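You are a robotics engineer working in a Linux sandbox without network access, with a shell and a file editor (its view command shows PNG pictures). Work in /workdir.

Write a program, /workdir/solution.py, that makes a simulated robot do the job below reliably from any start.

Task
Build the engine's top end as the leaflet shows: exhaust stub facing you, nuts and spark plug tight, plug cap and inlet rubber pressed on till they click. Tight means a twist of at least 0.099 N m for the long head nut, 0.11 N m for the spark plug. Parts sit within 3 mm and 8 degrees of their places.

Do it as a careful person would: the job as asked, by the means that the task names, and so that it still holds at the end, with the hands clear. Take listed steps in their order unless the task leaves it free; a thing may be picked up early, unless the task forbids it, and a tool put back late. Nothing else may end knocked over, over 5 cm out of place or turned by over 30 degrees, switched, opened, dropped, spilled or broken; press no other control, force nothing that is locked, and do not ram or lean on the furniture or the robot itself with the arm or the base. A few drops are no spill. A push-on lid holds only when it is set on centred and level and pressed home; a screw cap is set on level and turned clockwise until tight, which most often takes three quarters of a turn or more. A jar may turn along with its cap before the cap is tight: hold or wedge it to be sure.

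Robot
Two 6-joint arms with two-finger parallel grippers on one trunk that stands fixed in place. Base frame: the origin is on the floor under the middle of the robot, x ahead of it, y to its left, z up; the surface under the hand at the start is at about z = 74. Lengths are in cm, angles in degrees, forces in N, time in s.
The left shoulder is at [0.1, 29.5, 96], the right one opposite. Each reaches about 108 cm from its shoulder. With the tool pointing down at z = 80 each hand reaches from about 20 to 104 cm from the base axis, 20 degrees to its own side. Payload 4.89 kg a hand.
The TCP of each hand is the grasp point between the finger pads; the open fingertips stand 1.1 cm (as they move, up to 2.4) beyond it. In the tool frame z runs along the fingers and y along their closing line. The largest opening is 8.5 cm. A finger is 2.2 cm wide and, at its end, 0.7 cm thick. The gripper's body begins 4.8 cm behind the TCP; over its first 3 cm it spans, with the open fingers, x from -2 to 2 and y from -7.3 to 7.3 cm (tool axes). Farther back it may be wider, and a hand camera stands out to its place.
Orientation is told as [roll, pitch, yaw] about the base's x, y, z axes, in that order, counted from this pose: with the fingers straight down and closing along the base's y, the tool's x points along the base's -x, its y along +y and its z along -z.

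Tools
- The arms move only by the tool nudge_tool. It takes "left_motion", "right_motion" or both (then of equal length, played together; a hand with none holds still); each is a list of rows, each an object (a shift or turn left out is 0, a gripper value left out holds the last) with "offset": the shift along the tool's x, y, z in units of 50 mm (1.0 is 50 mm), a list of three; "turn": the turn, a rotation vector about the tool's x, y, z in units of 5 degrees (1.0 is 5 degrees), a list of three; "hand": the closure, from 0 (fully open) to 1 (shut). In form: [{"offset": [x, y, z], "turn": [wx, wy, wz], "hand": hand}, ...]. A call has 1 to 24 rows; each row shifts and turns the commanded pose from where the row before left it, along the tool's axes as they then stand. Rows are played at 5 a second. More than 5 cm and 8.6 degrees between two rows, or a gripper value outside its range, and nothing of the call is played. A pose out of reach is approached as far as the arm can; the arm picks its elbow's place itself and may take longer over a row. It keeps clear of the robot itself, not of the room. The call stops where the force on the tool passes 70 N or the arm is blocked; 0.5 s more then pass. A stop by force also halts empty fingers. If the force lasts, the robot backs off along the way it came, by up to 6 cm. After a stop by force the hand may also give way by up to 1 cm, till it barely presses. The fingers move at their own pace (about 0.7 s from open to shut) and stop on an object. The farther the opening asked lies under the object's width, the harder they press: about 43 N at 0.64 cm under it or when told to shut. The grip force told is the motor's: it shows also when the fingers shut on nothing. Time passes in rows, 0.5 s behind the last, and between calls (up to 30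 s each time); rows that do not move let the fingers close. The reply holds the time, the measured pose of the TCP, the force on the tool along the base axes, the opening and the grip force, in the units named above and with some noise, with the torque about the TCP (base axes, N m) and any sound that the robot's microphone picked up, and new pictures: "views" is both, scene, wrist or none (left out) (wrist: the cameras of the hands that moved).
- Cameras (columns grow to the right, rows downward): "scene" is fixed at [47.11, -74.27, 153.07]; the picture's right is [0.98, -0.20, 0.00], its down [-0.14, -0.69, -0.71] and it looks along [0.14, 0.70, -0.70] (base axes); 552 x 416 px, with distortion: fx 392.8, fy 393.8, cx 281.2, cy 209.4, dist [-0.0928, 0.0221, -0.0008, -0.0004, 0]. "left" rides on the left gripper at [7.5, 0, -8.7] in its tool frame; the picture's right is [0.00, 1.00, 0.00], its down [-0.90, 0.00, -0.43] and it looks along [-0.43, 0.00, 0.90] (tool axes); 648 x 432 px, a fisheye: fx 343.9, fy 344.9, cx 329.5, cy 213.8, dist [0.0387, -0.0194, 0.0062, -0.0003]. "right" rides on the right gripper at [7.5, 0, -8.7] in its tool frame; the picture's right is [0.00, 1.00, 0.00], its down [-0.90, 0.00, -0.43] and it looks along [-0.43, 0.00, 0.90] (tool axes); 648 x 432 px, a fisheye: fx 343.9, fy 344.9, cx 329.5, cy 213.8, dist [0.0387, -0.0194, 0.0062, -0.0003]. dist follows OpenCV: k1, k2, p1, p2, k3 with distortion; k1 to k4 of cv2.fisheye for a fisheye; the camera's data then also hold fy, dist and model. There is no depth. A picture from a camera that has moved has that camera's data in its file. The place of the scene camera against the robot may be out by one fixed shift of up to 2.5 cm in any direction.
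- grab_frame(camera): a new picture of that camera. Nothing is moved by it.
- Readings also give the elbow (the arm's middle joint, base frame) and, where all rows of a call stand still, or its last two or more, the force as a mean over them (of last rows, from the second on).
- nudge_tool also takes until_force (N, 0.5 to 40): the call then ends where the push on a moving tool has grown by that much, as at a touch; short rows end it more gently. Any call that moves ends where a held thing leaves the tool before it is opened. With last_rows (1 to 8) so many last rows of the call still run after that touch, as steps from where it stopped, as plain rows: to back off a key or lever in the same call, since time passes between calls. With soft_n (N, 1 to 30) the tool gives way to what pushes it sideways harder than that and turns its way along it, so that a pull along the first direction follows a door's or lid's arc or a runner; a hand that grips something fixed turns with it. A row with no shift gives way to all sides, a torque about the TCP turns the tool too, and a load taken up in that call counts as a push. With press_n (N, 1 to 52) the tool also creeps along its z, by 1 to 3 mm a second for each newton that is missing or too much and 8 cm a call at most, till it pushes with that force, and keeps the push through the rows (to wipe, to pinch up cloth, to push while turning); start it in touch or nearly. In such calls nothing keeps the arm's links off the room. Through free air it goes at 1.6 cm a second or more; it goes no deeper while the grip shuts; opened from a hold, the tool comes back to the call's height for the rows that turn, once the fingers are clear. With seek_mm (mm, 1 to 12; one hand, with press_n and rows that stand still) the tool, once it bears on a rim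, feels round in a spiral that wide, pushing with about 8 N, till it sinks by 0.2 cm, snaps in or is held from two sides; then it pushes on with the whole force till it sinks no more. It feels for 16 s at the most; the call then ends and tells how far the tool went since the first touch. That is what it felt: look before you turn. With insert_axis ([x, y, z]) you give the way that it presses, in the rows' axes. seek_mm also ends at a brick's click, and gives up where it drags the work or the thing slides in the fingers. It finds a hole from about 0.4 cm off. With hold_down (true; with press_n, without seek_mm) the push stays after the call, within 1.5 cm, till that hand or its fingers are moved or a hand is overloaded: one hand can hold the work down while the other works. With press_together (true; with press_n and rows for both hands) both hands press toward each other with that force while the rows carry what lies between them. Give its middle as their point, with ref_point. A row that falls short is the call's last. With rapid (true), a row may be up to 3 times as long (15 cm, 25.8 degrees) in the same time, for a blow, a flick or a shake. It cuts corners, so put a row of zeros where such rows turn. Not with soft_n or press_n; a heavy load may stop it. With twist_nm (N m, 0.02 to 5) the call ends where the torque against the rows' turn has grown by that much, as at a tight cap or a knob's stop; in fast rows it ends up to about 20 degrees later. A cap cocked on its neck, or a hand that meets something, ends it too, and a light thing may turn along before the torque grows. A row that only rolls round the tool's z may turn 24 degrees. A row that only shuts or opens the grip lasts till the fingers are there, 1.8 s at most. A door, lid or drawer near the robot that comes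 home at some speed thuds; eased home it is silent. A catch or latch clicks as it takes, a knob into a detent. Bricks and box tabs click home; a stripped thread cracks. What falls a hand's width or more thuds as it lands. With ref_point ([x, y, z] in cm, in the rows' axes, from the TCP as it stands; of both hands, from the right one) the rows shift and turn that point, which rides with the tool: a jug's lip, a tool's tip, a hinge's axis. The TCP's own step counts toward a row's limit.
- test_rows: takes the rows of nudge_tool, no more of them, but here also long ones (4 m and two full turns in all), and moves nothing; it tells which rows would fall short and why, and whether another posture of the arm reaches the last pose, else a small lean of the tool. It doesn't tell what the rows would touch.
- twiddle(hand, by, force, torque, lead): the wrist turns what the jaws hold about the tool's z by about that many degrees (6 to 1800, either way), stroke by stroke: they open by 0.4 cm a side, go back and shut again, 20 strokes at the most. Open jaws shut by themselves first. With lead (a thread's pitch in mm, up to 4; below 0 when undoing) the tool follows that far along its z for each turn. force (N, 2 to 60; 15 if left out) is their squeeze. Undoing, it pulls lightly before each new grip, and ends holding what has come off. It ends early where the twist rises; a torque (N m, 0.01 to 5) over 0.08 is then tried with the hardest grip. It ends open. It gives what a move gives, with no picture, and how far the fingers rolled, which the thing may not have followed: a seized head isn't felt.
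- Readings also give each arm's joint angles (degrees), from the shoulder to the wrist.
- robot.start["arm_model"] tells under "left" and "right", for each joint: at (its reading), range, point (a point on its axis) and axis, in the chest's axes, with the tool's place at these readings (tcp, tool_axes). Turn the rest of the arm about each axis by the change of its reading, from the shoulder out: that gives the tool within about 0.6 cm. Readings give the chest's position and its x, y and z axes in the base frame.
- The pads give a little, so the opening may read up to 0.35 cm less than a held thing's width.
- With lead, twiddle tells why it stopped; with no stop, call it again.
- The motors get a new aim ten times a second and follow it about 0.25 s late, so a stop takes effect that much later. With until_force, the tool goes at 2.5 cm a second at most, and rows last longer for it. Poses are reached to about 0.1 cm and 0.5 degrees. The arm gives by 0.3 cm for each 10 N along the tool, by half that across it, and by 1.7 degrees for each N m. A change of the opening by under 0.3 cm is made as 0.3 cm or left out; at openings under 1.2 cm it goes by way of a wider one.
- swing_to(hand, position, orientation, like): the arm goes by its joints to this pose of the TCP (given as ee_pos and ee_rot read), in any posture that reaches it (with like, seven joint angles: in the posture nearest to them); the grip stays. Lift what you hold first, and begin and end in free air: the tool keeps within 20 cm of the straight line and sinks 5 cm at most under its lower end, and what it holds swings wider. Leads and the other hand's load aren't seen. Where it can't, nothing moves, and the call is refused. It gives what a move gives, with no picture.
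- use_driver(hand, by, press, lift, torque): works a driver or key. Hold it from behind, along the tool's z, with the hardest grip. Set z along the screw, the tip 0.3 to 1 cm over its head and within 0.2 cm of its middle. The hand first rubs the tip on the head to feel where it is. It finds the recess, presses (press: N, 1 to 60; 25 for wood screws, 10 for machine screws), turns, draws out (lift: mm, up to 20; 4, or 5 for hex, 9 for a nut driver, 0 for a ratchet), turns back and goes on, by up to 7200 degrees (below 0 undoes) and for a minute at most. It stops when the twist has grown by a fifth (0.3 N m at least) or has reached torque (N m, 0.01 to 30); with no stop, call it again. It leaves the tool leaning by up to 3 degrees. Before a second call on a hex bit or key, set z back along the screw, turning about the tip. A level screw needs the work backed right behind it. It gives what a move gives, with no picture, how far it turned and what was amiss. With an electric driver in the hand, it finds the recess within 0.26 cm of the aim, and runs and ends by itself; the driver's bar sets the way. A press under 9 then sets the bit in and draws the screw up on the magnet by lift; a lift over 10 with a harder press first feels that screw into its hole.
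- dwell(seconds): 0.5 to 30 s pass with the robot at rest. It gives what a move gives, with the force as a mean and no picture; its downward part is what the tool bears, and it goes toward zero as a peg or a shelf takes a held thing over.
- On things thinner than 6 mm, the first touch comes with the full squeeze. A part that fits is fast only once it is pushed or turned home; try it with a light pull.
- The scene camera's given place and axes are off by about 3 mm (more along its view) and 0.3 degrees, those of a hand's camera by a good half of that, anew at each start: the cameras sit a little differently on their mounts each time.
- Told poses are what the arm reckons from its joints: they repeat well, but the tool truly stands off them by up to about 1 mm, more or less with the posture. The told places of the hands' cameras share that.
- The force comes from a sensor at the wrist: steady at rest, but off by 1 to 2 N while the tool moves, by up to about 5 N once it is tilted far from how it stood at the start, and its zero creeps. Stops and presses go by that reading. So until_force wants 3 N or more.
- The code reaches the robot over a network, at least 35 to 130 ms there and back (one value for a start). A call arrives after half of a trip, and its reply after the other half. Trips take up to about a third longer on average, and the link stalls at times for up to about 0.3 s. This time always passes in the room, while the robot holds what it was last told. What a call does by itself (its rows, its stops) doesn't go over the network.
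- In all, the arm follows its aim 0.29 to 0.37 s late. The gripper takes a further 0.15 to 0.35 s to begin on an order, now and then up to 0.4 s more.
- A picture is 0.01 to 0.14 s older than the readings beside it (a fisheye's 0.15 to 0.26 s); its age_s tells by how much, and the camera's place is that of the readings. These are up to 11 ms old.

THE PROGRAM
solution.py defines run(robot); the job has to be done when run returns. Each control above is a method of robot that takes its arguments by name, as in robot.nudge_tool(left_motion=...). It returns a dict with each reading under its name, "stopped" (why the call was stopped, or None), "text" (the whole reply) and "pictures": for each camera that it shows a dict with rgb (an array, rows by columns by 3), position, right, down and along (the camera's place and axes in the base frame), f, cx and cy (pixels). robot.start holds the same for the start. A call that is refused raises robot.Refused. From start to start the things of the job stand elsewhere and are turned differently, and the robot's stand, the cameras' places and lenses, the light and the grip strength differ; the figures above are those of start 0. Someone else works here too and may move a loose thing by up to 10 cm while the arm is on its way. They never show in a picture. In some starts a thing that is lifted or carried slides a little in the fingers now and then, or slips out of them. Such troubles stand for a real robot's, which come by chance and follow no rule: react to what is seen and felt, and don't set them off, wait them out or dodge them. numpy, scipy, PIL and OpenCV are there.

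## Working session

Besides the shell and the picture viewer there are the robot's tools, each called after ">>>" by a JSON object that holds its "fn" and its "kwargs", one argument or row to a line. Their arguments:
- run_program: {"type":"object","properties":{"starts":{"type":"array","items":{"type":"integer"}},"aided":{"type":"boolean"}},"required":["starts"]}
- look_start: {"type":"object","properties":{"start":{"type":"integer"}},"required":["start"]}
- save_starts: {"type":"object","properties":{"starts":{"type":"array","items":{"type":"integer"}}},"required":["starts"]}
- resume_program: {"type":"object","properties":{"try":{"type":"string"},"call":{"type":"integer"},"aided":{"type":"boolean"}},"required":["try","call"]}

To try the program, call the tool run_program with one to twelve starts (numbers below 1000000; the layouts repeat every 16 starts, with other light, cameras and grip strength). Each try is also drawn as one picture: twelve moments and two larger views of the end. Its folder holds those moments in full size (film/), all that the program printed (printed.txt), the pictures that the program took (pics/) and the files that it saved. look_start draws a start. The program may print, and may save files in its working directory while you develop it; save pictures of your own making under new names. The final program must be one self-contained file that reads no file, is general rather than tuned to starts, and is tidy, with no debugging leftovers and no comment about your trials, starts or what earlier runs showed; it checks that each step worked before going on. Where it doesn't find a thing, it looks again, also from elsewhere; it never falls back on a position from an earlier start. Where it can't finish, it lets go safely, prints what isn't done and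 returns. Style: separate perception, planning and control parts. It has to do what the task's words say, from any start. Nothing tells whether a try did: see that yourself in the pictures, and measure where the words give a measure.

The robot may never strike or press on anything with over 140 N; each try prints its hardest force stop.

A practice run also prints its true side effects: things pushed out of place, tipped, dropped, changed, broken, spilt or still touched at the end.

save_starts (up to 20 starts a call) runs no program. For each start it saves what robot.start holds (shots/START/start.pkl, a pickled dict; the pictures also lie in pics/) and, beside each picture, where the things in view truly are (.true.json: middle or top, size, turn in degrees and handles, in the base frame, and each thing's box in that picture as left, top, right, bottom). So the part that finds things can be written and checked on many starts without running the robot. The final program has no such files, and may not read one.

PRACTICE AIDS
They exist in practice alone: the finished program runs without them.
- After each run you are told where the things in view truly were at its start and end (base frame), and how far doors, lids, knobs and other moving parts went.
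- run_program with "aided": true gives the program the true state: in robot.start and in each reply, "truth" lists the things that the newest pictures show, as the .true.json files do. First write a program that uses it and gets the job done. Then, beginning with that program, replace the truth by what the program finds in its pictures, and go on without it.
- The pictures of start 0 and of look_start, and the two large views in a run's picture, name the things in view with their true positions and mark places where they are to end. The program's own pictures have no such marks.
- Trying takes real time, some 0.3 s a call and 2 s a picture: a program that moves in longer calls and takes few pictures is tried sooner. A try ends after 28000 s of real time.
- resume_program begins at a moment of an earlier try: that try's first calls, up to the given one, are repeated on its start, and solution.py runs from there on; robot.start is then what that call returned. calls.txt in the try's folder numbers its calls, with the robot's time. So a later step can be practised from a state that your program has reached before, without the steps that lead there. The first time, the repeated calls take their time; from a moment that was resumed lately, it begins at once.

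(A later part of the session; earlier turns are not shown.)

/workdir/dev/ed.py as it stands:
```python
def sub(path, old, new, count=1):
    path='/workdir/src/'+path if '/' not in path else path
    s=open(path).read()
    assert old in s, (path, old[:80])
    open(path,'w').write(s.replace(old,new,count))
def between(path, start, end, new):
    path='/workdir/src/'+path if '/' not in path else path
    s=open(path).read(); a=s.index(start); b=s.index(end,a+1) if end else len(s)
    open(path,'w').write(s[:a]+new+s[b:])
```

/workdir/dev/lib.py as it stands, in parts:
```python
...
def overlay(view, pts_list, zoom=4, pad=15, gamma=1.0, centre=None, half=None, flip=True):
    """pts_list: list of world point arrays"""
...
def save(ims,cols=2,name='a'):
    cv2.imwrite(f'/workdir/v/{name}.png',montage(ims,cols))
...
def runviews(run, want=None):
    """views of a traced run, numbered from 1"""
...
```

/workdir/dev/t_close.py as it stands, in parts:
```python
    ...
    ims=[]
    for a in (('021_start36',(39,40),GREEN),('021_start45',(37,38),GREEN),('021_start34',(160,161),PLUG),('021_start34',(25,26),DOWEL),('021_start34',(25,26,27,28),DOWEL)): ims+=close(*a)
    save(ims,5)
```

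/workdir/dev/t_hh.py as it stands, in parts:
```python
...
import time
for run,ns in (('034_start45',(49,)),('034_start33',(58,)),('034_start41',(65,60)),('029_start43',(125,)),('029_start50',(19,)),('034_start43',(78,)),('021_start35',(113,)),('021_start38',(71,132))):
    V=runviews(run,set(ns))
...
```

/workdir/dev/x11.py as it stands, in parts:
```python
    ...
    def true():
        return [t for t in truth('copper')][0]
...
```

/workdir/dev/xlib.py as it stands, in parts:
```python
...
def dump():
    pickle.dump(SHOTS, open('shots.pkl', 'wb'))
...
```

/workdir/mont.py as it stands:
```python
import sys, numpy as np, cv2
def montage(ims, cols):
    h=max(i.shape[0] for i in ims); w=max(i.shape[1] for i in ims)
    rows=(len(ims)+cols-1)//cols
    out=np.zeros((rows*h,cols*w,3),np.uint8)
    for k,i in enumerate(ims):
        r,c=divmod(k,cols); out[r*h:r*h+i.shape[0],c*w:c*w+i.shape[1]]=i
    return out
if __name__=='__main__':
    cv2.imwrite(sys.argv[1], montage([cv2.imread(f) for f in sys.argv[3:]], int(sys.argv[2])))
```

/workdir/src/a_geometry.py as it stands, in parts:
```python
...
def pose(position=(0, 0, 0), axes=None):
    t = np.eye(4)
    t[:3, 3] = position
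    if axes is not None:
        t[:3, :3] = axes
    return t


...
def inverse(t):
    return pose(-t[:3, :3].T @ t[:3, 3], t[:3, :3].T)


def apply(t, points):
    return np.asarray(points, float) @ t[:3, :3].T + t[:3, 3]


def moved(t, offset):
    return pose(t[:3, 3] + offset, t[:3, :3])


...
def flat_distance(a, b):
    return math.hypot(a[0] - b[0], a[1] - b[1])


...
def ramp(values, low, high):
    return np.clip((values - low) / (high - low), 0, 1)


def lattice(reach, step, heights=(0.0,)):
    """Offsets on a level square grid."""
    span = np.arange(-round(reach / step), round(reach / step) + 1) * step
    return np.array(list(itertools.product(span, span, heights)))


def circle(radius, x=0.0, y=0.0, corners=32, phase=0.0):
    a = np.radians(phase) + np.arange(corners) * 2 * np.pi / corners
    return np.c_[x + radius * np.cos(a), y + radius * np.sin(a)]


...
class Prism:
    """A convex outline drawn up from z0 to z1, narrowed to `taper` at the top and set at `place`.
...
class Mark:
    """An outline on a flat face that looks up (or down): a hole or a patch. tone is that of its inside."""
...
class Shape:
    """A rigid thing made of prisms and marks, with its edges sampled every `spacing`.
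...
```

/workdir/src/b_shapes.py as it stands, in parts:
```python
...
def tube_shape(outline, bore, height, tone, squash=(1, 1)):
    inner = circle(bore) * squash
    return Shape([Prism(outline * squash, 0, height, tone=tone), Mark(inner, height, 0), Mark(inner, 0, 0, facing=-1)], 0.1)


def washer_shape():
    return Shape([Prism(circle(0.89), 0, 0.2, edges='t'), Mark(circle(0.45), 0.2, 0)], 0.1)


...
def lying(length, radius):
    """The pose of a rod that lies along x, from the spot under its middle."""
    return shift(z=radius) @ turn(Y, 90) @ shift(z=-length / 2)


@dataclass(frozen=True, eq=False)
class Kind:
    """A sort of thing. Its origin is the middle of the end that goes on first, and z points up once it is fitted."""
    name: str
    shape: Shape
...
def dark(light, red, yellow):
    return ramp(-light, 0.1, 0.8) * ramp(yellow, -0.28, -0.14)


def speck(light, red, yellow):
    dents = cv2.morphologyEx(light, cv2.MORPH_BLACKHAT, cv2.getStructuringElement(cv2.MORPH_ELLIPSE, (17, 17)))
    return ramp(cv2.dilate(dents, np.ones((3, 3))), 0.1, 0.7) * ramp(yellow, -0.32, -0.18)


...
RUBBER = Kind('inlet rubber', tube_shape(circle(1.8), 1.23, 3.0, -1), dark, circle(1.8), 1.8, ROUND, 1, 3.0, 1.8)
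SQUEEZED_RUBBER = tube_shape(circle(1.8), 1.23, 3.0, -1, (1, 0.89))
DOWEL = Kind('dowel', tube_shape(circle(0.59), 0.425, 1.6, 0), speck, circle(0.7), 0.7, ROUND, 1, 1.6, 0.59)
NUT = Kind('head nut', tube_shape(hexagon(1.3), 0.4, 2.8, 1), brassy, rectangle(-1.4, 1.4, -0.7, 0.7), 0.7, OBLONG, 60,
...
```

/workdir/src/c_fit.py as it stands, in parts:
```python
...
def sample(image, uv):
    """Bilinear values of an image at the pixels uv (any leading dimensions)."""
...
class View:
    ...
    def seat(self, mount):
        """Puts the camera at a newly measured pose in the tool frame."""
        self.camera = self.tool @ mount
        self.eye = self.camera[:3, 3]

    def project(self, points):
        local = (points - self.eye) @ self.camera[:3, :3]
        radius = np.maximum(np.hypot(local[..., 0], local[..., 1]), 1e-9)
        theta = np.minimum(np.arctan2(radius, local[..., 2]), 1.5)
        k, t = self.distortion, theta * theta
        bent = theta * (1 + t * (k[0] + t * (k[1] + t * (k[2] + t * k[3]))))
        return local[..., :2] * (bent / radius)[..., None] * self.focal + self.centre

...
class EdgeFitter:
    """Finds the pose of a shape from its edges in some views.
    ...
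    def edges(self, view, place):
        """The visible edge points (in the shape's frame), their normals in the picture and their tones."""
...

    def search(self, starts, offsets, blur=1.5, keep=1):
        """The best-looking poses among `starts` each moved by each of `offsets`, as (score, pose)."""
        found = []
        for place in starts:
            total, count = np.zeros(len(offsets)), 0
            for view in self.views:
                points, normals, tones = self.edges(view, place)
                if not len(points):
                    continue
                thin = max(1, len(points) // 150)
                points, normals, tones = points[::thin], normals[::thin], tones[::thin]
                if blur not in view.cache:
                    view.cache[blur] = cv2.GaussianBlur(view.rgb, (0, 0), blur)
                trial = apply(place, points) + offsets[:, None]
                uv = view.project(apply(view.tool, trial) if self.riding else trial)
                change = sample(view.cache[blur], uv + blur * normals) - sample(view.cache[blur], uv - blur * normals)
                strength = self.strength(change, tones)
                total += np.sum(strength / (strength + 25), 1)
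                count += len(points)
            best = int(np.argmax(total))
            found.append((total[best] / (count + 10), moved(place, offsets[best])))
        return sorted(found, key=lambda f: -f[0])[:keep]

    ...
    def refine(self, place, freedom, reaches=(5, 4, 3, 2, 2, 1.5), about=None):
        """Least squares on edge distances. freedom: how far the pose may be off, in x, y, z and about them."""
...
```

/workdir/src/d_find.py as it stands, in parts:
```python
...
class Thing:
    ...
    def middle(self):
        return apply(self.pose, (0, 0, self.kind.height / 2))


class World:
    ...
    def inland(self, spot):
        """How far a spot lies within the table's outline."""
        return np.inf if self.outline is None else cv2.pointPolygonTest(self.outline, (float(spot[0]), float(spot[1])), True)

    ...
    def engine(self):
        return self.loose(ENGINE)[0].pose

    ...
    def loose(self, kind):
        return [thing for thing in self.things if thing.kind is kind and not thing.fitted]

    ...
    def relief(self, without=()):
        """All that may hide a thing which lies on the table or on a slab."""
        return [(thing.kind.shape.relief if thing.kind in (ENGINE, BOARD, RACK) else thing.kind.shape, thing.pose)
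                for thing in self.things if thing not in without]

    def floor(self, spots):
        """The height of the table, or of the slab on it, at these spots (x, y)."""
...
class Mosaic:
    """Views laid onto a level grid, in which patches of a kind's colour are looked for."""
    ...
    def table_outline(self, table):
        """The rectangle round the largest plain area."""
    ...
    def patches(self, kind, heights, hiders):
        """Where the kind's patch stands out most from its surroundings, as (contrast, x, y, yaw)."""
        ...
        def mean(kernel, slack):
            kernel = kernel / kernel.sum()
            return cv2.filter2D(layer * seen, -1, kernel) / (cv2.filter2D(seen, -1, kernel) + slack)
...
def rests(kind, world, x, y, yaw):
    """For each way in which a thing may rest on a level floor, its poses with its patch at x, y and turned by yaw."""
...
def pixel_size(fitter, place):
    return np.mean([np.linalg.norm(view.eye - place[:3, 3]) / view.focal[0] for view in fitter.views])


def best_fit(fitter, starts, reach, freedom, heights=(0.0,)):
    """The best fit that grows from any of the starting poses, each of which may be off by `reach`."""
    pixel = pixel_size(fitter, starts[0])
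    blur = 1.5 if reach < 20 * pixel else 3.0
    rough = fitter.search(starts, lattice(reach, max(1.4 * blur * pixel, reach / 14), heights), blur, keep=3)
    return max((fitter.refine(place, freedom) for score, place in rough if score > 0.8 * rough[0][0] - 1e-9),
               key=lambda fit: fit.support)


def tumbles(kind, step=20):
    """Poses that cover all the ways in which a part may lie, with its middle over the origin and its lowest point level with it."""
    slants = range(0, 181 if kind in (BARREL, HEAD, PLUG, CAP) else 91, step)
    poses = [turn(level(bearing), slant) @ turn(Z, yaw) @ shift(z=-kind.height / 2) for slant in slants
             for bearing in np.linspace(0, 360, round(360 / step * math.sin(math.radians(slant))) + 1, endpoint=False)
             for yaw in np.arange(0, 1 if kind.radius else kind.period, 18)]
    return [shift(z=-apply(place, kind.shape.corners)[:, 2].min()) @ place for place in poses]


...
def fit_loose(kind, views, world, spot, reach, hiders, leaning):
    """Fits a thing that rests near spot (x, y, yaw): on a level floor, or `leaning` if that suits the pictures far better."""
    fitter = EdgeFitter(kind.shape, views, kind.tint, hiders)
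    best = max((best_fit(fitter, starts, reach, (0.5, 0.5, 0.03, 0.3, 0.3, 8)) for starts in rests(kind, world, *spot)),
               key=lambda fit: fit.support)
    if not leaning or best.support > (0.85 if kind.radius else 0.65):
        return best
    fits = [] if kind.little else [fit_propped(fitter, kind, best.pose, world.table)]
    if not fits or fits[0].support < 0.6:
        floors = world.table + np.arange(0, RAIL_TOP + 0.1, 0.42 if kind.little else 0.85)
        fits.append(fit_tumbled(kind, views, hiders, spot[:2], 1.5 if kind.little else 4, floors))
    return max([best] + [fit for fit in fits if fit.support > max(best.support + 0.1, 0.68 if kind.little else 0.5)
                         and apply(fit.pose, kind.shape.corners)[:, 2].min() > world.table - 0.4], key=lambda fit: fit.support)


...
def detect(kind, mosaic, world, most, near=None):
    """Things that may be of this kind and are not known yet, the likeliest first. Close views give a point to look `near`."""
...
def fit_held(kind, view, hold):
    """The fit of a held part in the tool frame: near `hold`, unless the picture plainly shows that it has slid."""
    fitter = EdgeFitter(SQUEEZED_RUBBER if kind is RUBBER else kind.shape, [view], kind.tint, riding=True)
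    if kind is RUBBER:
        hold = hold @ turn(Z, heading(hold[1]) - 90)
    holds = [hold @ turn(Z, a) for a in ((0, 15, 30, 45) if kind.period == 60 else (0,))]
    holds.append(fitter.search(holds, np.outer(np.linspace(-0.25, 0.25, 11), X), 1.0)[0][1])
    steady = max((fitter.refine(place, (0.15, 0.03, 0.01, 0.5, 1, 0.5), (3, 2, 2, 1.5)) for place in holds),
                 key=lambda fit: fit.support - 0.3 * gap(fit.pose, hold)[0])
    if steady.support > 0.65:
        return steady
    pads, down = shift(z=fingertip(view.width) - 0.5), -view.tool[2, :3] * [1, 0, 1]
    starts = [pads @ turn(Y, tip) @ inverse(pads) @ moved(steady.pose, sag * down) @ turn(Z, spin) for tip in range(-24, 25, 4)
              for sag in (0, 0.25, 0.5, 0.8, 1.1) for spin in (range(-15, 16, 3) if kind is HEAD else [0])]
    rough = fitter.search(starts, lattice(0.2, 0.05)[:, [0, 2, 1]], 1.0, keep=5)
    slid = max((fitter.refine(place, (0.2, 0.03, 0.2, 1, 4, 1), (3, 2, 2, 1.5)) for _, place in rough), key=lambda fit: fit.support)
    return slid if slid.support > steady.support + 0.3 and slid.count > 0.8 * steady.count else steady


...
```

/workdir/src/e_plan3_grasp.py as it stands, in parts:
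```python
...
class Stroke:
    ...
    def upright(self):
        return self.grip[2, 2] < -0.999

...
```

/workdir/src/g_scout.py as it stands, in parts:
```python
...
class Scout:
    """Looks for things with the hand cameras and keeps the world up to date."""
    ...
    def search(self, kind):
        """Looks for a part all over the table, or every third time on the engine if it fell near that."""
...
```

```bash
cd /workdir && cat > dev/t_dw2.py <<'E'
exec(open('/workdir/dev/lib.py').read())
import re,os,time
def truths(s):
    d=json.load(open(f'/workdir/shots/{s}/pics/000_scene.true.json')); T=[v for k,v in d.items() if isinstance(v,list) and v and isinstance(v[0],dict)][0]
    return [(np.array(t['centre']),t['tilt']) for t in T if 'dowel' in t['name']]
if not os.path.exists('/workdir/dev/dw.pkl'):
    D=[]
    for d in sorted(glob.glob('/workdir/runs/034*')+glob.glob('/workdir/runs/029*')+glob.glob('/workdir/runs/021*')):
        run=d.split('/')[-1]; s=int(run.split('start')[1]); L=open(d+'/log.txt').read()
        pairs=[tuple(map(int,m)) for m in re.findall(r'detect dowel v\[(\d+), (\d+)\]',L)][1:]
        if run=='034_start34': pairs=pairs[:10]+pairs[20:26]
        V=runviews(run,{n for p in pairs for n in p})
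        for p in pairs:
            vs=[V[n] for n in p]
            if max(v.eye[2] for v in vs)>104: continue
            w=vs[-1].world; loose=w.loose(DOWEL)
            if not loose: continue
            t=min(loose,key=lambda t:np.linalg.norm(vs[0].project(t.middle)-vs[0].centre)+np.linalg.norm(vs[1].project(t.middle)-vs[1].centre))
            D.append((run,p,t.middle,truths(s)))
    pickle.dump(D,open('/workdir/dev/dw.pkl','wb'))
D=pickle.load(open('/workdir/dev/dw.pkl','rb'))
for run,g in itertools.groupby(D,key=lambda d:d[0]):
    g=list(g); V=runviews(run,{n for d in g for n in d[1]})
    for _,p,near,T in g:
        vs=[V[n] for n in p]; w=vs[-1].world; w.things=[t for t in w.things if not (t.kind is DOWEL and not t.fitted)]
        t0=time.time(); F=detect(DOWEL,Mosaic(vs,near[:2]-17,near[:2]+17,74.),w,3,near); o=[]
        for f in F:
            e,tilt=min((flat_distance(c,f.middle),tl) for c,tl in T)
            o.append(('T%.2f'%e if e<.6 else '(%.0f,%.0f)'%tuple(f.middle[:2]))+('L' if abs(f.pose[2,2])<.7 else 'S')+' c%.2f s%.2f'%(f.contrast,f.support))
        print(run[1:3],run[9:],p[0],'near' if min(flat_distance(c,near) for c,_ in T)<1 else '(%.0f,%.0f)'%tuple(near[:2]),'|',' ; '.join(o),'%.0fs'%(time.time()-t0),flush=True)
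E
(OMP_NUM_THREADS=1 python3 dev/t_dw2.py > /tmp/dw_old.txt 2>&1 &) ; sleep 45; python3 - <<'E'
exec(open('dev/ed.py').read())
sub('b_shapes.py','''def washer_shape():''','''def dowel_shape():
    """A dowel that lies about: whatever it mirrors along its length, its flanks are dark."""
    return Shape([Prism(circle(0.59), 0, 1.6, edges='tb'), Prism(circle(0.59), 0, 1.6, tone=-1, edges='s'),
                  Mark(circle(0.425), 1.6, 0), Mark(circle(0.425), 0, 0, facing=-1)], 0.1)


def washer_shape():''')
sub('b_shapes.py',"DOWEL = Kind('dowel', tube_shape(circle(0.59), 0.425, 1.6, 0), speck","DOWEL = Kind('dowel', dowel_shape(), speck")
sub('b_shapes.py','''SQUEEZED_RUBBER = tube_shape(circle(1.8), 1.23, 3.0, -1, (1, 0.89))
''','')
sub('b_shapes.py','''

@dataclass(frozen=True, eq=False)
class Place''','''HELD_SHAPES = {RUBBER: tube_shape(circle(1.8), 1.23, 3.0, -1, (1, 0.89)), DOWEL: tube_shape(circle(0.59), 0.425, 1.6, 0)}


@dataclass(frozen=True, eq=False)
class Place''')
sub('d_find.py','SQUEEZED_RUBBER if kind is RUBBER else kind.shape','HELD_SHAPES.get(kind, kind.shape)')
sub('d_find.py','def best_fit(fitter, starts, reach, freedom, heights=(0.0,)):','def best_fit(fitter, starts, reach, freedom, keep=3):')
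sub('d_find.py','lattice(reach, max(1.4 * blur * pixel, reach / 14), heights), blur, keep=3)','lattice(reach, max(1.4 * blur * pixel, reach / 14)), blur, keep)')
sub('d_find.py','if score > 0.8 * rough[0][0] - 1e-9),','if score > 2.4 / keep * rough[0][0] - 1e-9),')
sub('d_find.py','''    best = max((best_fit(fitter, starts, reach, (0.5, 0.5, 0.03, 0.3, 0.3, 8)) for starts in rests(kind, world, *spot)),
               key=lambda fit: fit.support)''','''    keep = 9 if kind is DOWEL else 3
    best = max((best_fit(fitter, starts, reach, (0.5, 0.5, 0.03, 0.3, 0.3, 8), keep) for starts in rests(kind, world, *spot)),
               key=lambda fit: fit.support)''')
E
grep -n "best_fit(" src/*.py | cut -c1-170; OMP_NUM_THREADS=1 timeout 520 python3 dev/t_dw2.py > /tmp/dw_new.txt 2>&1; wc -l /tmp/dw_*.txt
```

```text
src/d_find.py:170:def best_fit(fitter, starts, reach, freedom, keep=3):
src/d_find.py:226:    best = max((best_fit(fitter, starts, reach, (0.5, 0.5, 0.03, 0.3, 0.3, 8), keep) for starts in rests(kind, world, *spot)),
src/d_find.py:285:    return best_fit(fitter, [thing.pose], 0.4, (0.2, 0.2, 0.005, 0.1, 0.1, 1))
src/d_find.py:313:    fit = best_fit(fitter, [world.engine], 0.4, (0.3, 0.3, 0.01, 0.03, 0.03, 0.3))
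  146 /tmp/dw_new.txt
  160 /tmp/dw_old.txt
  306 total
```

```bash
cd /workdir && cat > dev/dwcmp.py <<'E'
import re,sys,numpy as np
A,B=[[l for l in open(f).read().split('\n') if '|' in l] for f in sys.argv[1:3]]; n=min(len(A),len(B))
for name,L in (('old',A[:n]),('new',B[:n])):
    S={'S':[],'L':[]}; F=[]; miss=0
    for l in L:
        m=re.search(r'T([\d.]+)([LS]) c([\d.]+) s([\d.]+)',l)
        if 'near' in l:
            if m: S[m[2]].append((float(m[1]),float(m[3]),float(m[4])))
            else: miss+=1
    for k,v in S.items():
        v=np.array(v); print(name,k,len(v),'err med/max',np.median(v[:,0]),v[:,0].max(),'c min/med',v[:,1].min(),np.median(v[:,1]),'s',np.percentile(v[:,2],[0,10,50]).round(2),'miss',miss)
for a,b in list(zip(A,B)):
    if 'near' in a and not re.search(r'\| T0.[01]\dS c0.[3-9]\d s0.[7-9]',a) or a.startswith('34 34'): print(a[:95].ljust(95),'>>',b.split('|')[1][:80])
E
python3 dev/dwcmp.py /tmp/dw_old.txt /tmp/dw_new.txt | head -60
```

```text
old S 50 err med/max 0.06 0.15 c min/med 0.32 0.53 s [0.35 0.7  0.85] miss 3
old L 13 err med/max 0.29 0.55 c min/med 0.12 0.15 s [0.37 0.42 0.46] miss 3
new S 51 err med/max 0.06 0.57 c min/med 0.14 0.53 s [0.33 0.64 0.81] miss 11
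new L 4 err med/max 0.11499999999999999 0.44 c min/med 0.15 0.305 s [0.46 0.5  0.62] miss 11
21 34 25 near | (75,-24)L c0.63 s0.57 ; T0.35L c0.14 s0.50 3s                                   >>  (75,-25)L c0.63 s0.61 ; T0.57S c0.14 s0.36 3s
21 34 27 near | T0.12L c0.31 s0.61 3s                                                           >>  T0.10L c0.31 s0.58 3s
21 34 63 near | (75,-24)L c0.56 s0.62 ; T0.23L c0.16 s0.44 3s                                   >>  (75,-25)S c0.56 s0.56 ; (67,-7)L c0.16 s0.45 3s
21 34 69 near | (70,-20)S c0.19 s0.42 ; T0.46L c0.18 s0.42 3s                                   >>  (68,-7)L c0.18 s0.47 ; (70,-21)L c0.19 s0.40 4s
21 34 71 near | (75,-24)L c0.27 s0.64 ; T0.55L c0.18 s0.37 3s                                   >>  (75,-24)L c0.27 s0.61 ; (68,-7)L c0.18 s0.38 3s
21 34 73 near | T0.13L c0.30 s0.65 3s                                                           >>  T0.12L c0.30 s0.65 3s
21 38 32 near | T0.07S c0.35 s0.65 2s                                                           >>  T0.07S c0.35 s0.64 3s
21 40 21 near | (85,-11)S c0.52 s0.87 ; (84,-28)L c0.21 s0.33 1s                                >>  (85,-11)S c0.52 s0.82 ; (84,-30)L c0.21 s0.31 4s
29 46 27 near | (57,3)S c0.50 s0.73 2s                                                          >>  (57,3)S c0.50 s0.63 4s
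29 50 27 near | T0.29L c0.14 s0.44 10s                                                          >>  (68,-8)L c0.14 s0.35 16s
29 50 29 near | T0.10L c0.31 s0.74 3s                                                           >>  T0.11L c0.31 s0.76 3s
29 54 36 near | T0.15S c0.52 s0.35 ; (60,-21)S c0.20 s0.61 5s                                   >>  T0.15S c0.52 s0.33 ; (61,-20)L c0.20 s0.47 4s
29 54 38 near | T0.05S c0.54 s0.69 3s                                                           >>  T0.05S c0.54 s0.54 3s
29 54 47 near | T0.10S c0.32 s0.68 3s                                                           >>  T0.09S c0.32 s0.64 3s
34 34 17 near | T0.08S c0.45 s0.87 0s                                                           >>  T0.08S c0.45 s0.81 3s
34 34 23 near | (75,-24)L c0.59 s0.56 ; T0.31L c0.14 s0.46 9s                                   >>  (75,-24)L c0.59 s0.59 ; (68,-7)L c0.14 s0.36 8s
34 34 25 (75,-24) | T0.32L c0.35 s0.66 ; (75,-25)L c0.07 s0.61 1s                               >>  (67,-8)L c0.35 s0.72 ; (75,-25)L c0.07 s0.51 1s
34 34 27 near | (58,-7)L c0.15 s0.73 ; (75,-24)L c0.21 s0.53 ; T0.47L c0.14 s0.49 6s            >>  (75,-24)L c0.21 s0.55 ; (58,-7)L c0.15 s0.60 ; (68,-7)L c0.14 s0.37 6s
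34 34 29 (58,-7) | T0.07L c0.27 s0.63 3s                                                        >>  T0.07L c0.27 s0.62 3s
34 34 31 near | (75,-24)L c0.56 s0.57 ; T0.42L c0.12 s0.46 7s                                   >>  (75,-24)L c0.56 s0.56 ; (68,-7)L c0.12 s0.35 6s
34 34 33 (75,-24) | T0.25L c0.35 s0.62 ; (75,-25)L c0.09 s0.55 1s                               >>  (67,-8)L c0.35 s0.61 ; (75,-25)L c0.09 s0.57 1s
34 34 35 near | (75,-24)L c0.28 s0.57 ; (54,-2)L c0.22 s0.62 ; T0.27L c0.15 s0.48 10s           >>  (75,-24)L c0.28 s0.56 ; T0.44L c0.15 s0.46 6s
34 34 37 (54,-2) | T0.05L c0.33 s0.65 0s                                                        >>  T0.05L c0.33 s0.64 0s
34 34 39 near | (75,-24)L c0.54 s0.59 ; (58,-7)L c0.18 s0.75 ; T0.28L c0.13 s0.44 7s            >>  (75,-24)L c0.54 s0.52 ; (68,-7)L c0.13 s0.37 6s
34 34 61 (49,-14) | (40,-32)L c0.26 s0.49 ; (48,-15)L c0.08 s0.25 3s                            >>  (40,-32)L c0.26 s0.49 ; (49,-15)L c0.08 s0.26 3s
34 34 63 (49,-14) | (47,-15)L c0.09 s0.36 ; (47,-16)L c0.07 s0.41 ; (49,-15)L c0.05 s0.34 1s    >>  (46,-15)L c0.09 s0.29 ; (48,-16)L c0.07 s0.28 1s
34 34 65 (49,-14) | (49,-14)S c0.19 s0.50 ; (48,-18)L c0.15 s0.41 ; (48,-10)L c0.11 s0.43 7s    >>  (49,-15)L c0.19 s0.51 ; (48,-17)L c0.15 s0.40 ; (49,-12)S c0.11 s0.38 5s
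34 34 67 (96,47) | (91,48)L c0.22 s0.24 ; (94,47)S c0.15 s0.23 ; (96,48)S c0.14 s0.20 9s        >>  (91,48)L c0.22 s0.23 ; (93,47)L c0.15 s0.25 ; (97,49)L c0.14 s0.22 11s
34 34 69 (85,43) | (84,29)L c0.34 s0.56 ; (83,41)L c0.17 s0.41 4s                               >>  (84,29)L c0.34 s0.56 ; (83,41)L c0.17 s0.40 6s
34 34 71 (84,29) | (88,35)L c0.17 s0.40 ; (85,35)L c0.19 s0.33 ; (82,29)L c0.17 s0.37 11s       >>  (88,35)L c0.17 s0.42 ; (85,35)L c0.19 s0.33 ; (82,29)L c0.17 s0.34 13s
34 35 17 near | T0.12S c0.48 s0.65 3s                                                           >>  T0.12S c0.48 s0.60 5s
34 37 28 near | (63,-24)S c0.49 s0.88 ; (47,-18)L c0.22 s0.56 ; (55,-35)L c0.24 s0.49 1s        >>  (63,-24)S c0.49 s0.87 ; (54,-35)L c0.24 s0.55 ; (47,-16)L c0.22 s0.55 1s
```

```bash
cd /workdir && cat > dev/t_dw.py <<'E'
exec(open('/workdir/dev/lib.py').read())
ims=[]
def go(run,ns,p):
    V=runviews(run,set(ns)); vs=[V[n] for n in ns]; w=vs[-1].world; p=np.array(p)
    w.things=[t for t in w.things if not (t.kind is DOWEL and not t.fitted)]; hid=w.relief()
    for nm,sh in (('tone0',HELD_SHAPES[DOWEL]),('dark',DOWEL.shape)):
        f=EdgeFitter(sh,vs,DOWEL.tint,hid); q=upright((*p[:2],74),2)@lying(1.6,.59)
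        r=f.refine(q,(0.5,0.5,0.03,0.3,0.3,8),(2,2,1.5)); r2=f.refine(q,(0.5,0.5,0.03,0.3,0.3,8))
        print(run,ns,nm,apply(r.pose,(0,0,.8)),'%.2f'%r.support,apply(r2.pose,(0,0,.8)),'%.2f'%r2.support,'score %.2f'%f.search([r.pose],np.zeros((1,3)))[0][0],[('%.2f'%s,apply(P,(0,0,.8))[:2]) for s,P in f.search([q],lattice(1.2,.1))])
    for v in vs:
        ims.append(cv2.resize(overlay(v,[apply(r.pose,f.edges(v,r.pose)[0])[::2]],zoom=4,centre=p,half=28,gamma=.6),(224,224)))
        prof=sample(v.smooth,v.project(p+np.outer(np.arange(-1.2,1.21,.1),Y))).mean(1); print('   ',prof.round(0).astype(int))
go('034_start34',(23,24),(67.1,-6.7,74.6))
go('029_start50',(27,28),(67.1,-6.7,74.6))
go('021_start34',(25,26),(67.1,-6.7,74.6))
save(ims,6)
E
OMP_NUM_THREADS=1 python3 dev/t_dw.py
```

```text
034_start34 (23, 24) tone0 [67.105 -6.705 74.581] 0.69 [67.105 -6.707 74.58 ] 0.69 score 0.27 [('0.31', array([67.1, -7. ]))]
034_start34 (23, 24) dark [67.105 -6.705 74.581] 0.68 [67.105 -6.707 74.58 ] 0.69 score 0.27 [('0.27', array([67.1, -6.7]))]
    [ 54  50  46  46  42  36  31  36  43  50  57  75  96 117 122  99  71  51  54  59  60  60  62  64  66]
    [ 77  75  74  73  69  68  61  53  59  67  84 112 145 124  89  65  47  40  47  59  62  59  62  63  66]
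029_start50 (27, 28) tone0 [67.183 -6.77  74.586] 0.80 [67.183 -6.769 74.586] 0.79 score 0.27 [('0.33', array([67.2, -7. ]))]
029_start50 (27, 28) dark [67.183 -6.769 74.586] 0.80 [67.183 -6.769 74.586] 0.79 score 0.25 [('0.25', array([67.2, -6.8]))]
    [ 96  93  91  88  80  77  77  84 108 136 153 159 151 125  83  55  46  44  47  52  58  66  71  74  77]
    [ 68  64  61  59  58  47  44  55  66  72  86 114 135 152 160 147 102  70  77  80  80  81  82  83  85]
021_start34 (25, 26) tone0 [67.087 -6.716 74.58 ] 0.72 [67.088 -6.716 74.58 ] 0.71 score 0.26 [('0.31', array([67.1, -7. ]))]
021_start34 (25, 26) dark [67.087 -6.716 74.581] 0.72 [67.087 -6.716 74.58 ] 0.72 score 0.26 [('0.26', array([67.1, -6.7]))]
    [ 55  50  47  47  46  40  32  34  44  51  58  77 100 124 128 104  77  55  53  60  60  62  64  66  66]
    [ 83  80  79  78  77  74  65  60  65  74  98 130 154 130  95  69  50  45  54  64  68  67  69  72  75]
```

View /workdir/v/a.png

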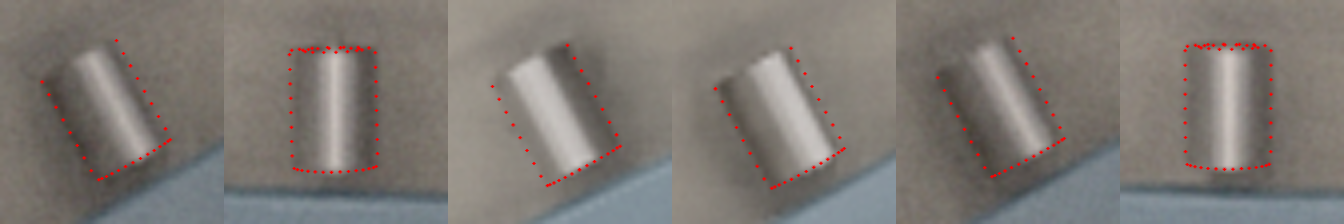

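```bash
cd /workdir && python3 - <<'E'
exec(open('dev/ed.py').read())
between('b_shapes.py','def dowel_shape():','def washer_shape():','')
sub('b_shapes.py',"DOWEL = Kind('dowel', dowel_shape(), speck","SQUEEZED_RUBBER = tube_shape(circle(1.8), 1.23, 3.0, -1, (1, 0.89))\nDOWEL = Kind('dowel', tube_shape(circle(0.59), 0.425, 1.6, 0), speck")
sub('b_shapes.py','''HELD_SHAPES = {RUBBER: tube_shape(circle(1.8), 1.23, 3.0, -1, (1, 0.89)), DOWEL: tube_shape(circle(0.59), 0.425, 1.6, 0)}
''','')
sub('d_find.py','HELD_SHAPES.get(kind, kind.shape)','SQUEEZED_RUBBER if kind is RUBBER else kind.shape')
sub('c_fit.py','''    def search(self, starts, offsets, blur=1.5, keep=1):
        """The best-looking poses among `starts` each moved by each of `offsets`, as (score, pose)."""''','''    def search(self, starts, offsets, blur=1.5, keep=1, peaks=1):
        """The best-looking poses among `starts` each moved by each of `offsets`, as (score, pose); up to `peaks` for a start."""''')
sub('c_fit.py','''            best = int(np.argmax(total))
            found.append((total[best] / (count + 10), moved(place, offsets[best])))
''','''            for _ in range(peaks):
                best = int(np.argmax(total))
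                found.append((total[best] / (count + 10), moved(place, offsets[best])))
                total[np.linalg.norm(offsets - offsets[best], axis=1) < 0.25] = 0
''')
between('d_find.py','def best_fit(','def tumbles','''def best_fit(fitter, starts, reach, freedom, shiny=False):
    """The best fit that grows from any of the starting poses, each of which may be off by `reach`.

    The highlights on a shiny thing look like edges at first, so more of the rough finds are followed up.
    """
    pixel = pixel_size(fitter, starts[0])
    blur = 1.5 if reach < 20 * pixel else 3.0
    keep, peaks, share = (30, 4, 0.6) if shiny else (3, 1, 0.8)
    rough = fitter.search(starts, lattice(reach, max(1.4 * blur * pixel, reach / 14)), blur, keep, peaks)
    return max((fitter.refine(place, freedom) for score, place in rough if score >= share * rough[0][0]), key=lambda fit: fit.support)


''')
sub('d_find.py','''    keep = 9 if kind is DOWEL else 3
    best = max((best_fit(fitter, starts, reach, (0.5, 0.5, 0.03, 0.3, 0.3, 8), keep) for starts in rests(kind, world, *spot)),
               key=lambda fit: fit.support)''','''    best = max((best_fit(fitter, starts, reach, (0.5, 0.5, 0.03, 0.3, 0.3, 8), kind is DOWEL) for starts in rests(kind, world, *spot)),
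               key=lambda fit: fit.support)''')
sub('d_find.py','return best_fit(fitter, [thing.pose], 0.4, (0.2, 0.2, 0.005, 0.1, 0.1, 1))','return best_fit(fitter, [thing.pose], 0.4, (0.2, 0.2, 0.005, 0.1, 0.1, 1), thing.kind is DOWEL)')
E
OMP_NUM_THREADS=1 timeout 570 python3 dev/t_dw2.py > /tmp/dw_new.txt 2>&1;  python3 dev/dwcmp.py /tmp/dw_old.txt /tmp/dw_new.txt | cut -c1-20,96- | head -44
```

```text
old S 48 err med/max
old L 13 err med/max
new S 48 err med/max
new L 13 err med/max
21 34 25 near | (75, >>  (75,-25)L c0.63 s0.63 ; T0.35L c0.14 s0.50 5s
21 34 27 near | T0.1 >>  T0.12L c0.31 s0.61 4s
21 34 63 near | (75, >>  (75,-25)L c0.56 s0.64 ; T0.23L c0.16 s0.44 6s
21 34 69 near | (70, >>  T0.07L c0.18 s0.69 5s
21 34 71 near | (75, >>  (75,-24)L c0.27 s0.67 ; T0.40L c0.18 s0.47 5s
21 34 73 near | T0.1 >>  T0.14L c0.30 s0.67 4s
21 38 32 near | T0.0 >>  T0.07S c0.35 s0.65 3s
21 40 21 near | (85, >>  (85,-11)S c0.52 s0.87 ; (84,-28)L c0.21 s0.38 3s
29 46 27 near | (57, >>  (57,3)S c0.50 s0.73 4s
29 50 27 near | T0.2 >>  T0.11L c0.14 s0.79 6s
29 50 29 near | T0.1 >>  T0.10L c0.31 s0.76 4s
29 54 36 near | T0.1 >>  T0.06S c0.52 s0.70 4s
29 54 38 near | T0.0 >>  T0.07S c0.54 s0.70 4s
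29 54 47 near | T0.1 >>  T0.10S c0.32 s0.68 3s
34 34 17 near | T0.0 >>  T0.08S c0.45 s0.87 1s
34 34 23 near | (75, >>  (75,-24)L c0.59 s0.63 ; (54,-2)L c0.24 s0.75 ; T0.31L c0.14 s0.46 12s
34 34 25 (75,-24) |  >>  (67,-8)L c0.35 s0.74 ; (75,-25)L c0.07 s0.61 3s
34 34 27 near | (58, >>  T0.04L c0.14 s0.75 4s
34 34 29 (58,-7) | T >>  T0.07L c0.27 s0.63 5s
34 34 31 near | (75, >>  T0.03L c0.12 s0.70 5s
34 34 33 (75,-24) |  >>  T0.36L c0.35 s0.66 ; (75,-25)L c0.09 s0.56 3s
34 34 35 near | (75, >>  (75,-24)L c0.28 s0.63 ; T0.27L c0.15 s0.48 10s
34 34 37 (54,-2) | T >>  T0.07L c0.33 s0.68 2s
34 34 39 near | (75, >>  T0.01L c0.13 s0.76 6s
34 34 61 (49,-14) |  >>  (42,-31)L c0.26 s0.53 ; (48,-16)L c0.08 s0.28 8s
34 34 63 (49,-14) |  >>  (46,-13)L c0.09 s0.49 ; (47,-16)L c0.07 s0.41 ; (49,-15)L c0.05 s0.34 6s
34 34 65 (49,-14) |  >>  (49,-15)L c0.19 s0.52 ; (48,-18)L c0.15 s0.41 ; (49,-13)L c0.11 s0.46 10s
34 34 67 (96,47) | ( >>  (91,48)L c0.22 s0.28 ; (95,46)L c0.15 s0.35 ; (95,48)L c0.14 s0.28 9s
34 34 69 (85,43) | ( >>  (84,29)L c0.34 s0.56 ; (84,41)L c0.17 s0.56 6s
34 34 71 (84,29) | ( >>  (83,29)L c0.17 s0.50 ; (88,34)L c0.17 s0.41 ; (85,35)L c0.19 s0.33 12s
34 35 17 near | T0.1 >>  T0.12S c0.48 s0.65 4s
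```

```bash
cd /workdir && python3 - <<'E'
exec(open('dev/ed.py').read())
sub('d_find.py','blur = 1.5 if reach < 20 * pixel else 3.0','blur = 1.5 if shiny or reach < 20 * pixel else 3.0')
sub('d_find.py','''    return max((fitter.refine(place, freedom) for score, place in rough if score >= share * rough[0][0]), key=lambda fit: fit.support)''','''    return max((fitter.refine(place, freedom, (5, 4, 3, 2, 2, 1.5)[2 * shiny:]) for score, place in rough if score >= share * rough[0][0]),
               key=lambda fit: fit.support)''')
sub('b_shapes.py','''    return ramp(cv2.dilate(dents, np.ones((3, 3))), 0.1, 0.7) * ramp(yellow, -0.32, -0.18)''','''    return ramp(cv2.dilate(dents, np.ones((3, 3))), 0.1, 0.7) * ramp(yellow, -0.32, -0.18) * (1 - ramp(yellow, 0.2, 0.45))''')
E
cat > dev/t_dw3.py <<'E'
exec(open('/workdir/dev/lib.py').read())
import time
from dataclasses import replace as rp
def truths(s):
    d=json.load(open(f'/workdir/shots/{s}/pics/000_scene.true.json')); T=[v for k,v in d.items() if isinstance(v,list) and v and isinstance(v[0],dict)][0]
    return [(np.array(t['centre']),t['tilt']) for t in T if 'dowel' in t['name']]
def old(light, red, yellow):
    dents = cv2.morphologyEx(light, cv2.MORPH_BLACKHAT, cv2.getStructuringElement(cv2.MORPH_ELLIPSE, (17, 17)))
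    return ramp(cv2.dilate(dents, np.ones((3, 3))), 0.1, 0.7) * ramp(yellow, -0.32, -0.18)
new=DOWEL.cue
for d in sorted(glob.glob('/workdir/runs/034*')+glob.glob('/workdir/runs/029*')):
    run=d.split('/')[-1]; s=int(run.split('start')[1]); V=runviews(run,set(range(1,12))); w=V[11].world; T=truths(s)
    vs=[V[n] for n in range(1,11)]; mounts={v.side:inverse(v.tool)@v.camera for v in runviews(run,set(range(11,45))).values()}
    for v in vs:
        if v.side in mounts: v.seat(mounts[v.side])
    w.things=[t for t in w.things if t.kind is not DOWEL]
    m=Mosaic(vs,*(w.engine[:2,3]+Scout.AREA),74.); w.outline=m.table_outline(74.); o=[]
    for cue in (old,new):
        object.__setattr__(DOWEL,'cue',cue)
        P=sorted([p for p in m.patches(DOWEL,w.floor(m.grid),w.relief()) if w.inland(p[1:3])>0],key=lambda p:-p[0])[:12]
        o.append(' '.join(('T' if min(flat_distance(c,p[1:3]) for c,_ in T)<1 else '')+'%02.0f'%(100*p[0]) for p in P[:7]).ljust(26))
    t0=time.time(); F=detect(DOWEL,m,w,6)
    print(run[1:3],s,len(T),'|'.join(o),' '.join(('T' if min(flat_distance(c,f.middle) for c,_ in T)<1 else '')+'%02.0f'%(100*f.belief) for f in F),'%.0fs'%(time.time()-t0),flush=True)
E
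(OMP_NUM_THREADS=1 timeout 570 python3 dev/t_dw2.py > /tmp/dw_new.txt 2>&1 &) ; OMP_NUM_THREADS=1 timeout 570 python3 dev/t_dw3.py
```

```text
29 37 2 T59 T59 28 26 24 17 15    |T59 T59 28 26 24 17 15     T44 T43 21 09 12s
29 43 2 T51 T44 33 30 20 20 20    |T51 T44 33 30 20 18 16     T41 T28 21 11 10s
29 46 2 T55 T48 21 16 16 16 14    |T55 T48 21 16 16 16 14     T28 T28 14 11 07 11s
29 48 2 T60 T58 18 14 14 14 14    |T58 T57 17 14 14 14 13     T43 T36 08 06 10s
29 49 2 T57 T56 30 22 17 16 15    |T56 T55 30 20 18 16 16     T34 T33 24 14 11s
29 50 2 T34 T26 21 20 16 15 14    |T32 T26 22 21 16 15 15     T26 T20 13 08 11s
29 52 2 T57 T54 24 21 17 15 15    |T57 T54 22 21 17 15 15     T38 T31 15 11 10 10s
29 54 2 T55 37 T35 20 18 14 13    |T55 37 T33 20 20 14 13     T30 20 T19 09 10s
34 32 2 T57 T51 17 17 17 16 16    |T57 T51 17 17 16 15 14     T42 T33 10 09 13s
34 33 2 T62 T60 23 23 17 16 14    |T60 T60 24 23 16 15 13     T39 T34 13 12 9s
34 34 2 T33 T28 19 19 17 16 15    |T32 T28 21 19 17 15 15     T25 T21 10 09 11s
34 35 2 T52 T52 27 18 17 14 13    |T51 T51 27 18 17 14 13     T34 T32 20 11 09 9s
34 36 2 T58 T54 28 24 21 18 15    |T58 T54 30 24 21 18 15     T37 T37 20 19 11 8s
34 37 2 T57 T55 31 29 28 15 14    |T57 T55 31 29 28 15 14     T41 T39 25 08 9s
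34 38 2 T53 T34 31 24 19 14 12    |T53 T33 31 23 18 14 12     T30 24 T19 10 05 19s
34 40 2 T51 T41 23 19 19 16 16    |T51 T41 23 19 19 16 16     T41 T27 15 13 09 9s
34 41 2 T54 T50 40 36 24 22 17    |T54 T50 40 35 23 22 17     T43 T35 25 20 11 9s
34 43 2 T52 T44 37 33 19 19 16    |T52 T44 37 32 19 19 16     T38 31 T28 11 16s
34 44 2 T53 T43 30 27 21 21 17    |T52 T43 30 27 21 21 19     T36 T32 25 17 13 12 14s
34 45 2 T53 T42 28 15 13 13 13    |T53 T42 28 15 13 13 12     T29 T26 19 12 07 06 18s
```

```bash
cd /workdir && sleep 120; python3 dev/dwcmp.py /tmp/dw_old.txt /tmp/dw_new.txt > /tmp/c.txt; head -4 /tmp/c.txt; tail -n +5 /tmp/c.txt | cut -c1-20,96- | head -34
```

```text
old S 45 err med/max 0.06 0.15 c min/med 0.32 0.52 s [0.35 0.71 0.85] miss 2
old L 13 err med/max 0.29 0.55 c min/med 0.12 0.15 s [0.37 0.42 0.46] miss 2
new S 45 err med/max 0.06 0.15 c min/med 0.31 0.52 s [0.65 0.7  0.85] miss 2
new L 13 err med/max 0.1 0.47 c min/med 0.12 0.15 s [0.46 0.46 0.67] miss 2
21 34 25 near | (75, >>  (75,-25)L c0.35 s0.64 ; T0.13L c0.14 s0.47 8s
21 34 27 near | T0.1 >>  T0.01L c0.31 s0.60 4s
21 34 63 near | (75, >>  T0.08L c0.16 s0.76 5s
21 34 69 near | (70, >>  T0.07L c0.18 s0.69 3s
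21 34 71 near | (75, >>  (75,-24)L c0.21 s0.64 ; T0.24L c0.18 s0.47 4s
21 34 73 near | T0.1 >>  T0.18L c0.30 s0.67 4s
21 38 32 near | T0.0 >>  T0.07S c0.35 s0.65 3s
21 40 21 near | (85, >>  (85,-11)S c0.52 s0.87 ; (80,-11)L c0.16 s0.49 ; (84,-28)L c0.18 s0.38 5s
29 46 27 near | (57, >>  (57,3)S c0.50 s0.68 3s
29 50 27 near | T0.2 >>  T0.11L c0.14 s0.79 6s
29 50 29 near | T0.1 >>  T0.10L c0.31 s0.75 6s
29 54 36 near | T0.1 >>  T0.06S c0.52 s0.70 3s
29 54 38 near | T0.0 >>  T0.05S c0.54 s0.69 3s
29 54 47 near | T0.1 >>  T0.10S c0.31 s0.68 3s
34 34 17 near | T0.0 >>  T0.08S c0.45 s0.87 1s
34 34 23 near | (75, >>  (75,-24)L c0.37 s0.64 ; T0.31L c0.14 s0.46 7s
34 34 25 (75,-24) |  >>  (67,-8)L c0.35 s0.72 ; (75,-25)L c0.08 s0.60 3s
34 34 27 near | (58, >>  (58,-7)L c0.14 s0.69 ; T0.47L c0.14 s0.46 8s
34 34 29 (58,-7) | T >>  T0.07L c0.27 s0.62 4s
34 34 31 near | (75, >>  T0.02L c0.12 s0.77 4s
34 34 33 (75,-24) |  >>  T0.49L c0.35 s0.63 ; (75,-25)L c0.07 s0.52 3s
34 34 35 near | (75, >>  T0.03L c0.15 s0.82 3s
34 34 37 (54,-2) | T >>  T0.06L c0.33 s0.63 1s
34 34 39 near | (75, >>  (75,-24)L c0.32 s0.64 ; (58,-7)L c0.16 s0.72 ; T0.08L c0.13 s0.51 8s
34 34 61 (49,-14) |  >>  (42,-31)L c0.25 s0.51 ; (49,-15)L c0.08 s0.34 3s
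34 34 63 (49,-14) |  >>  (35,-4)L c0.25 s0.68 ; (47,-15)L c0.09 s0.37 2s
34 34 65 (49,-14) |  >>  (36,-22)L c0.26 s0.70 ; (49,-15)L c0.18 s0.50 ; (49,-13)L c0.10 s0.48 4s
```

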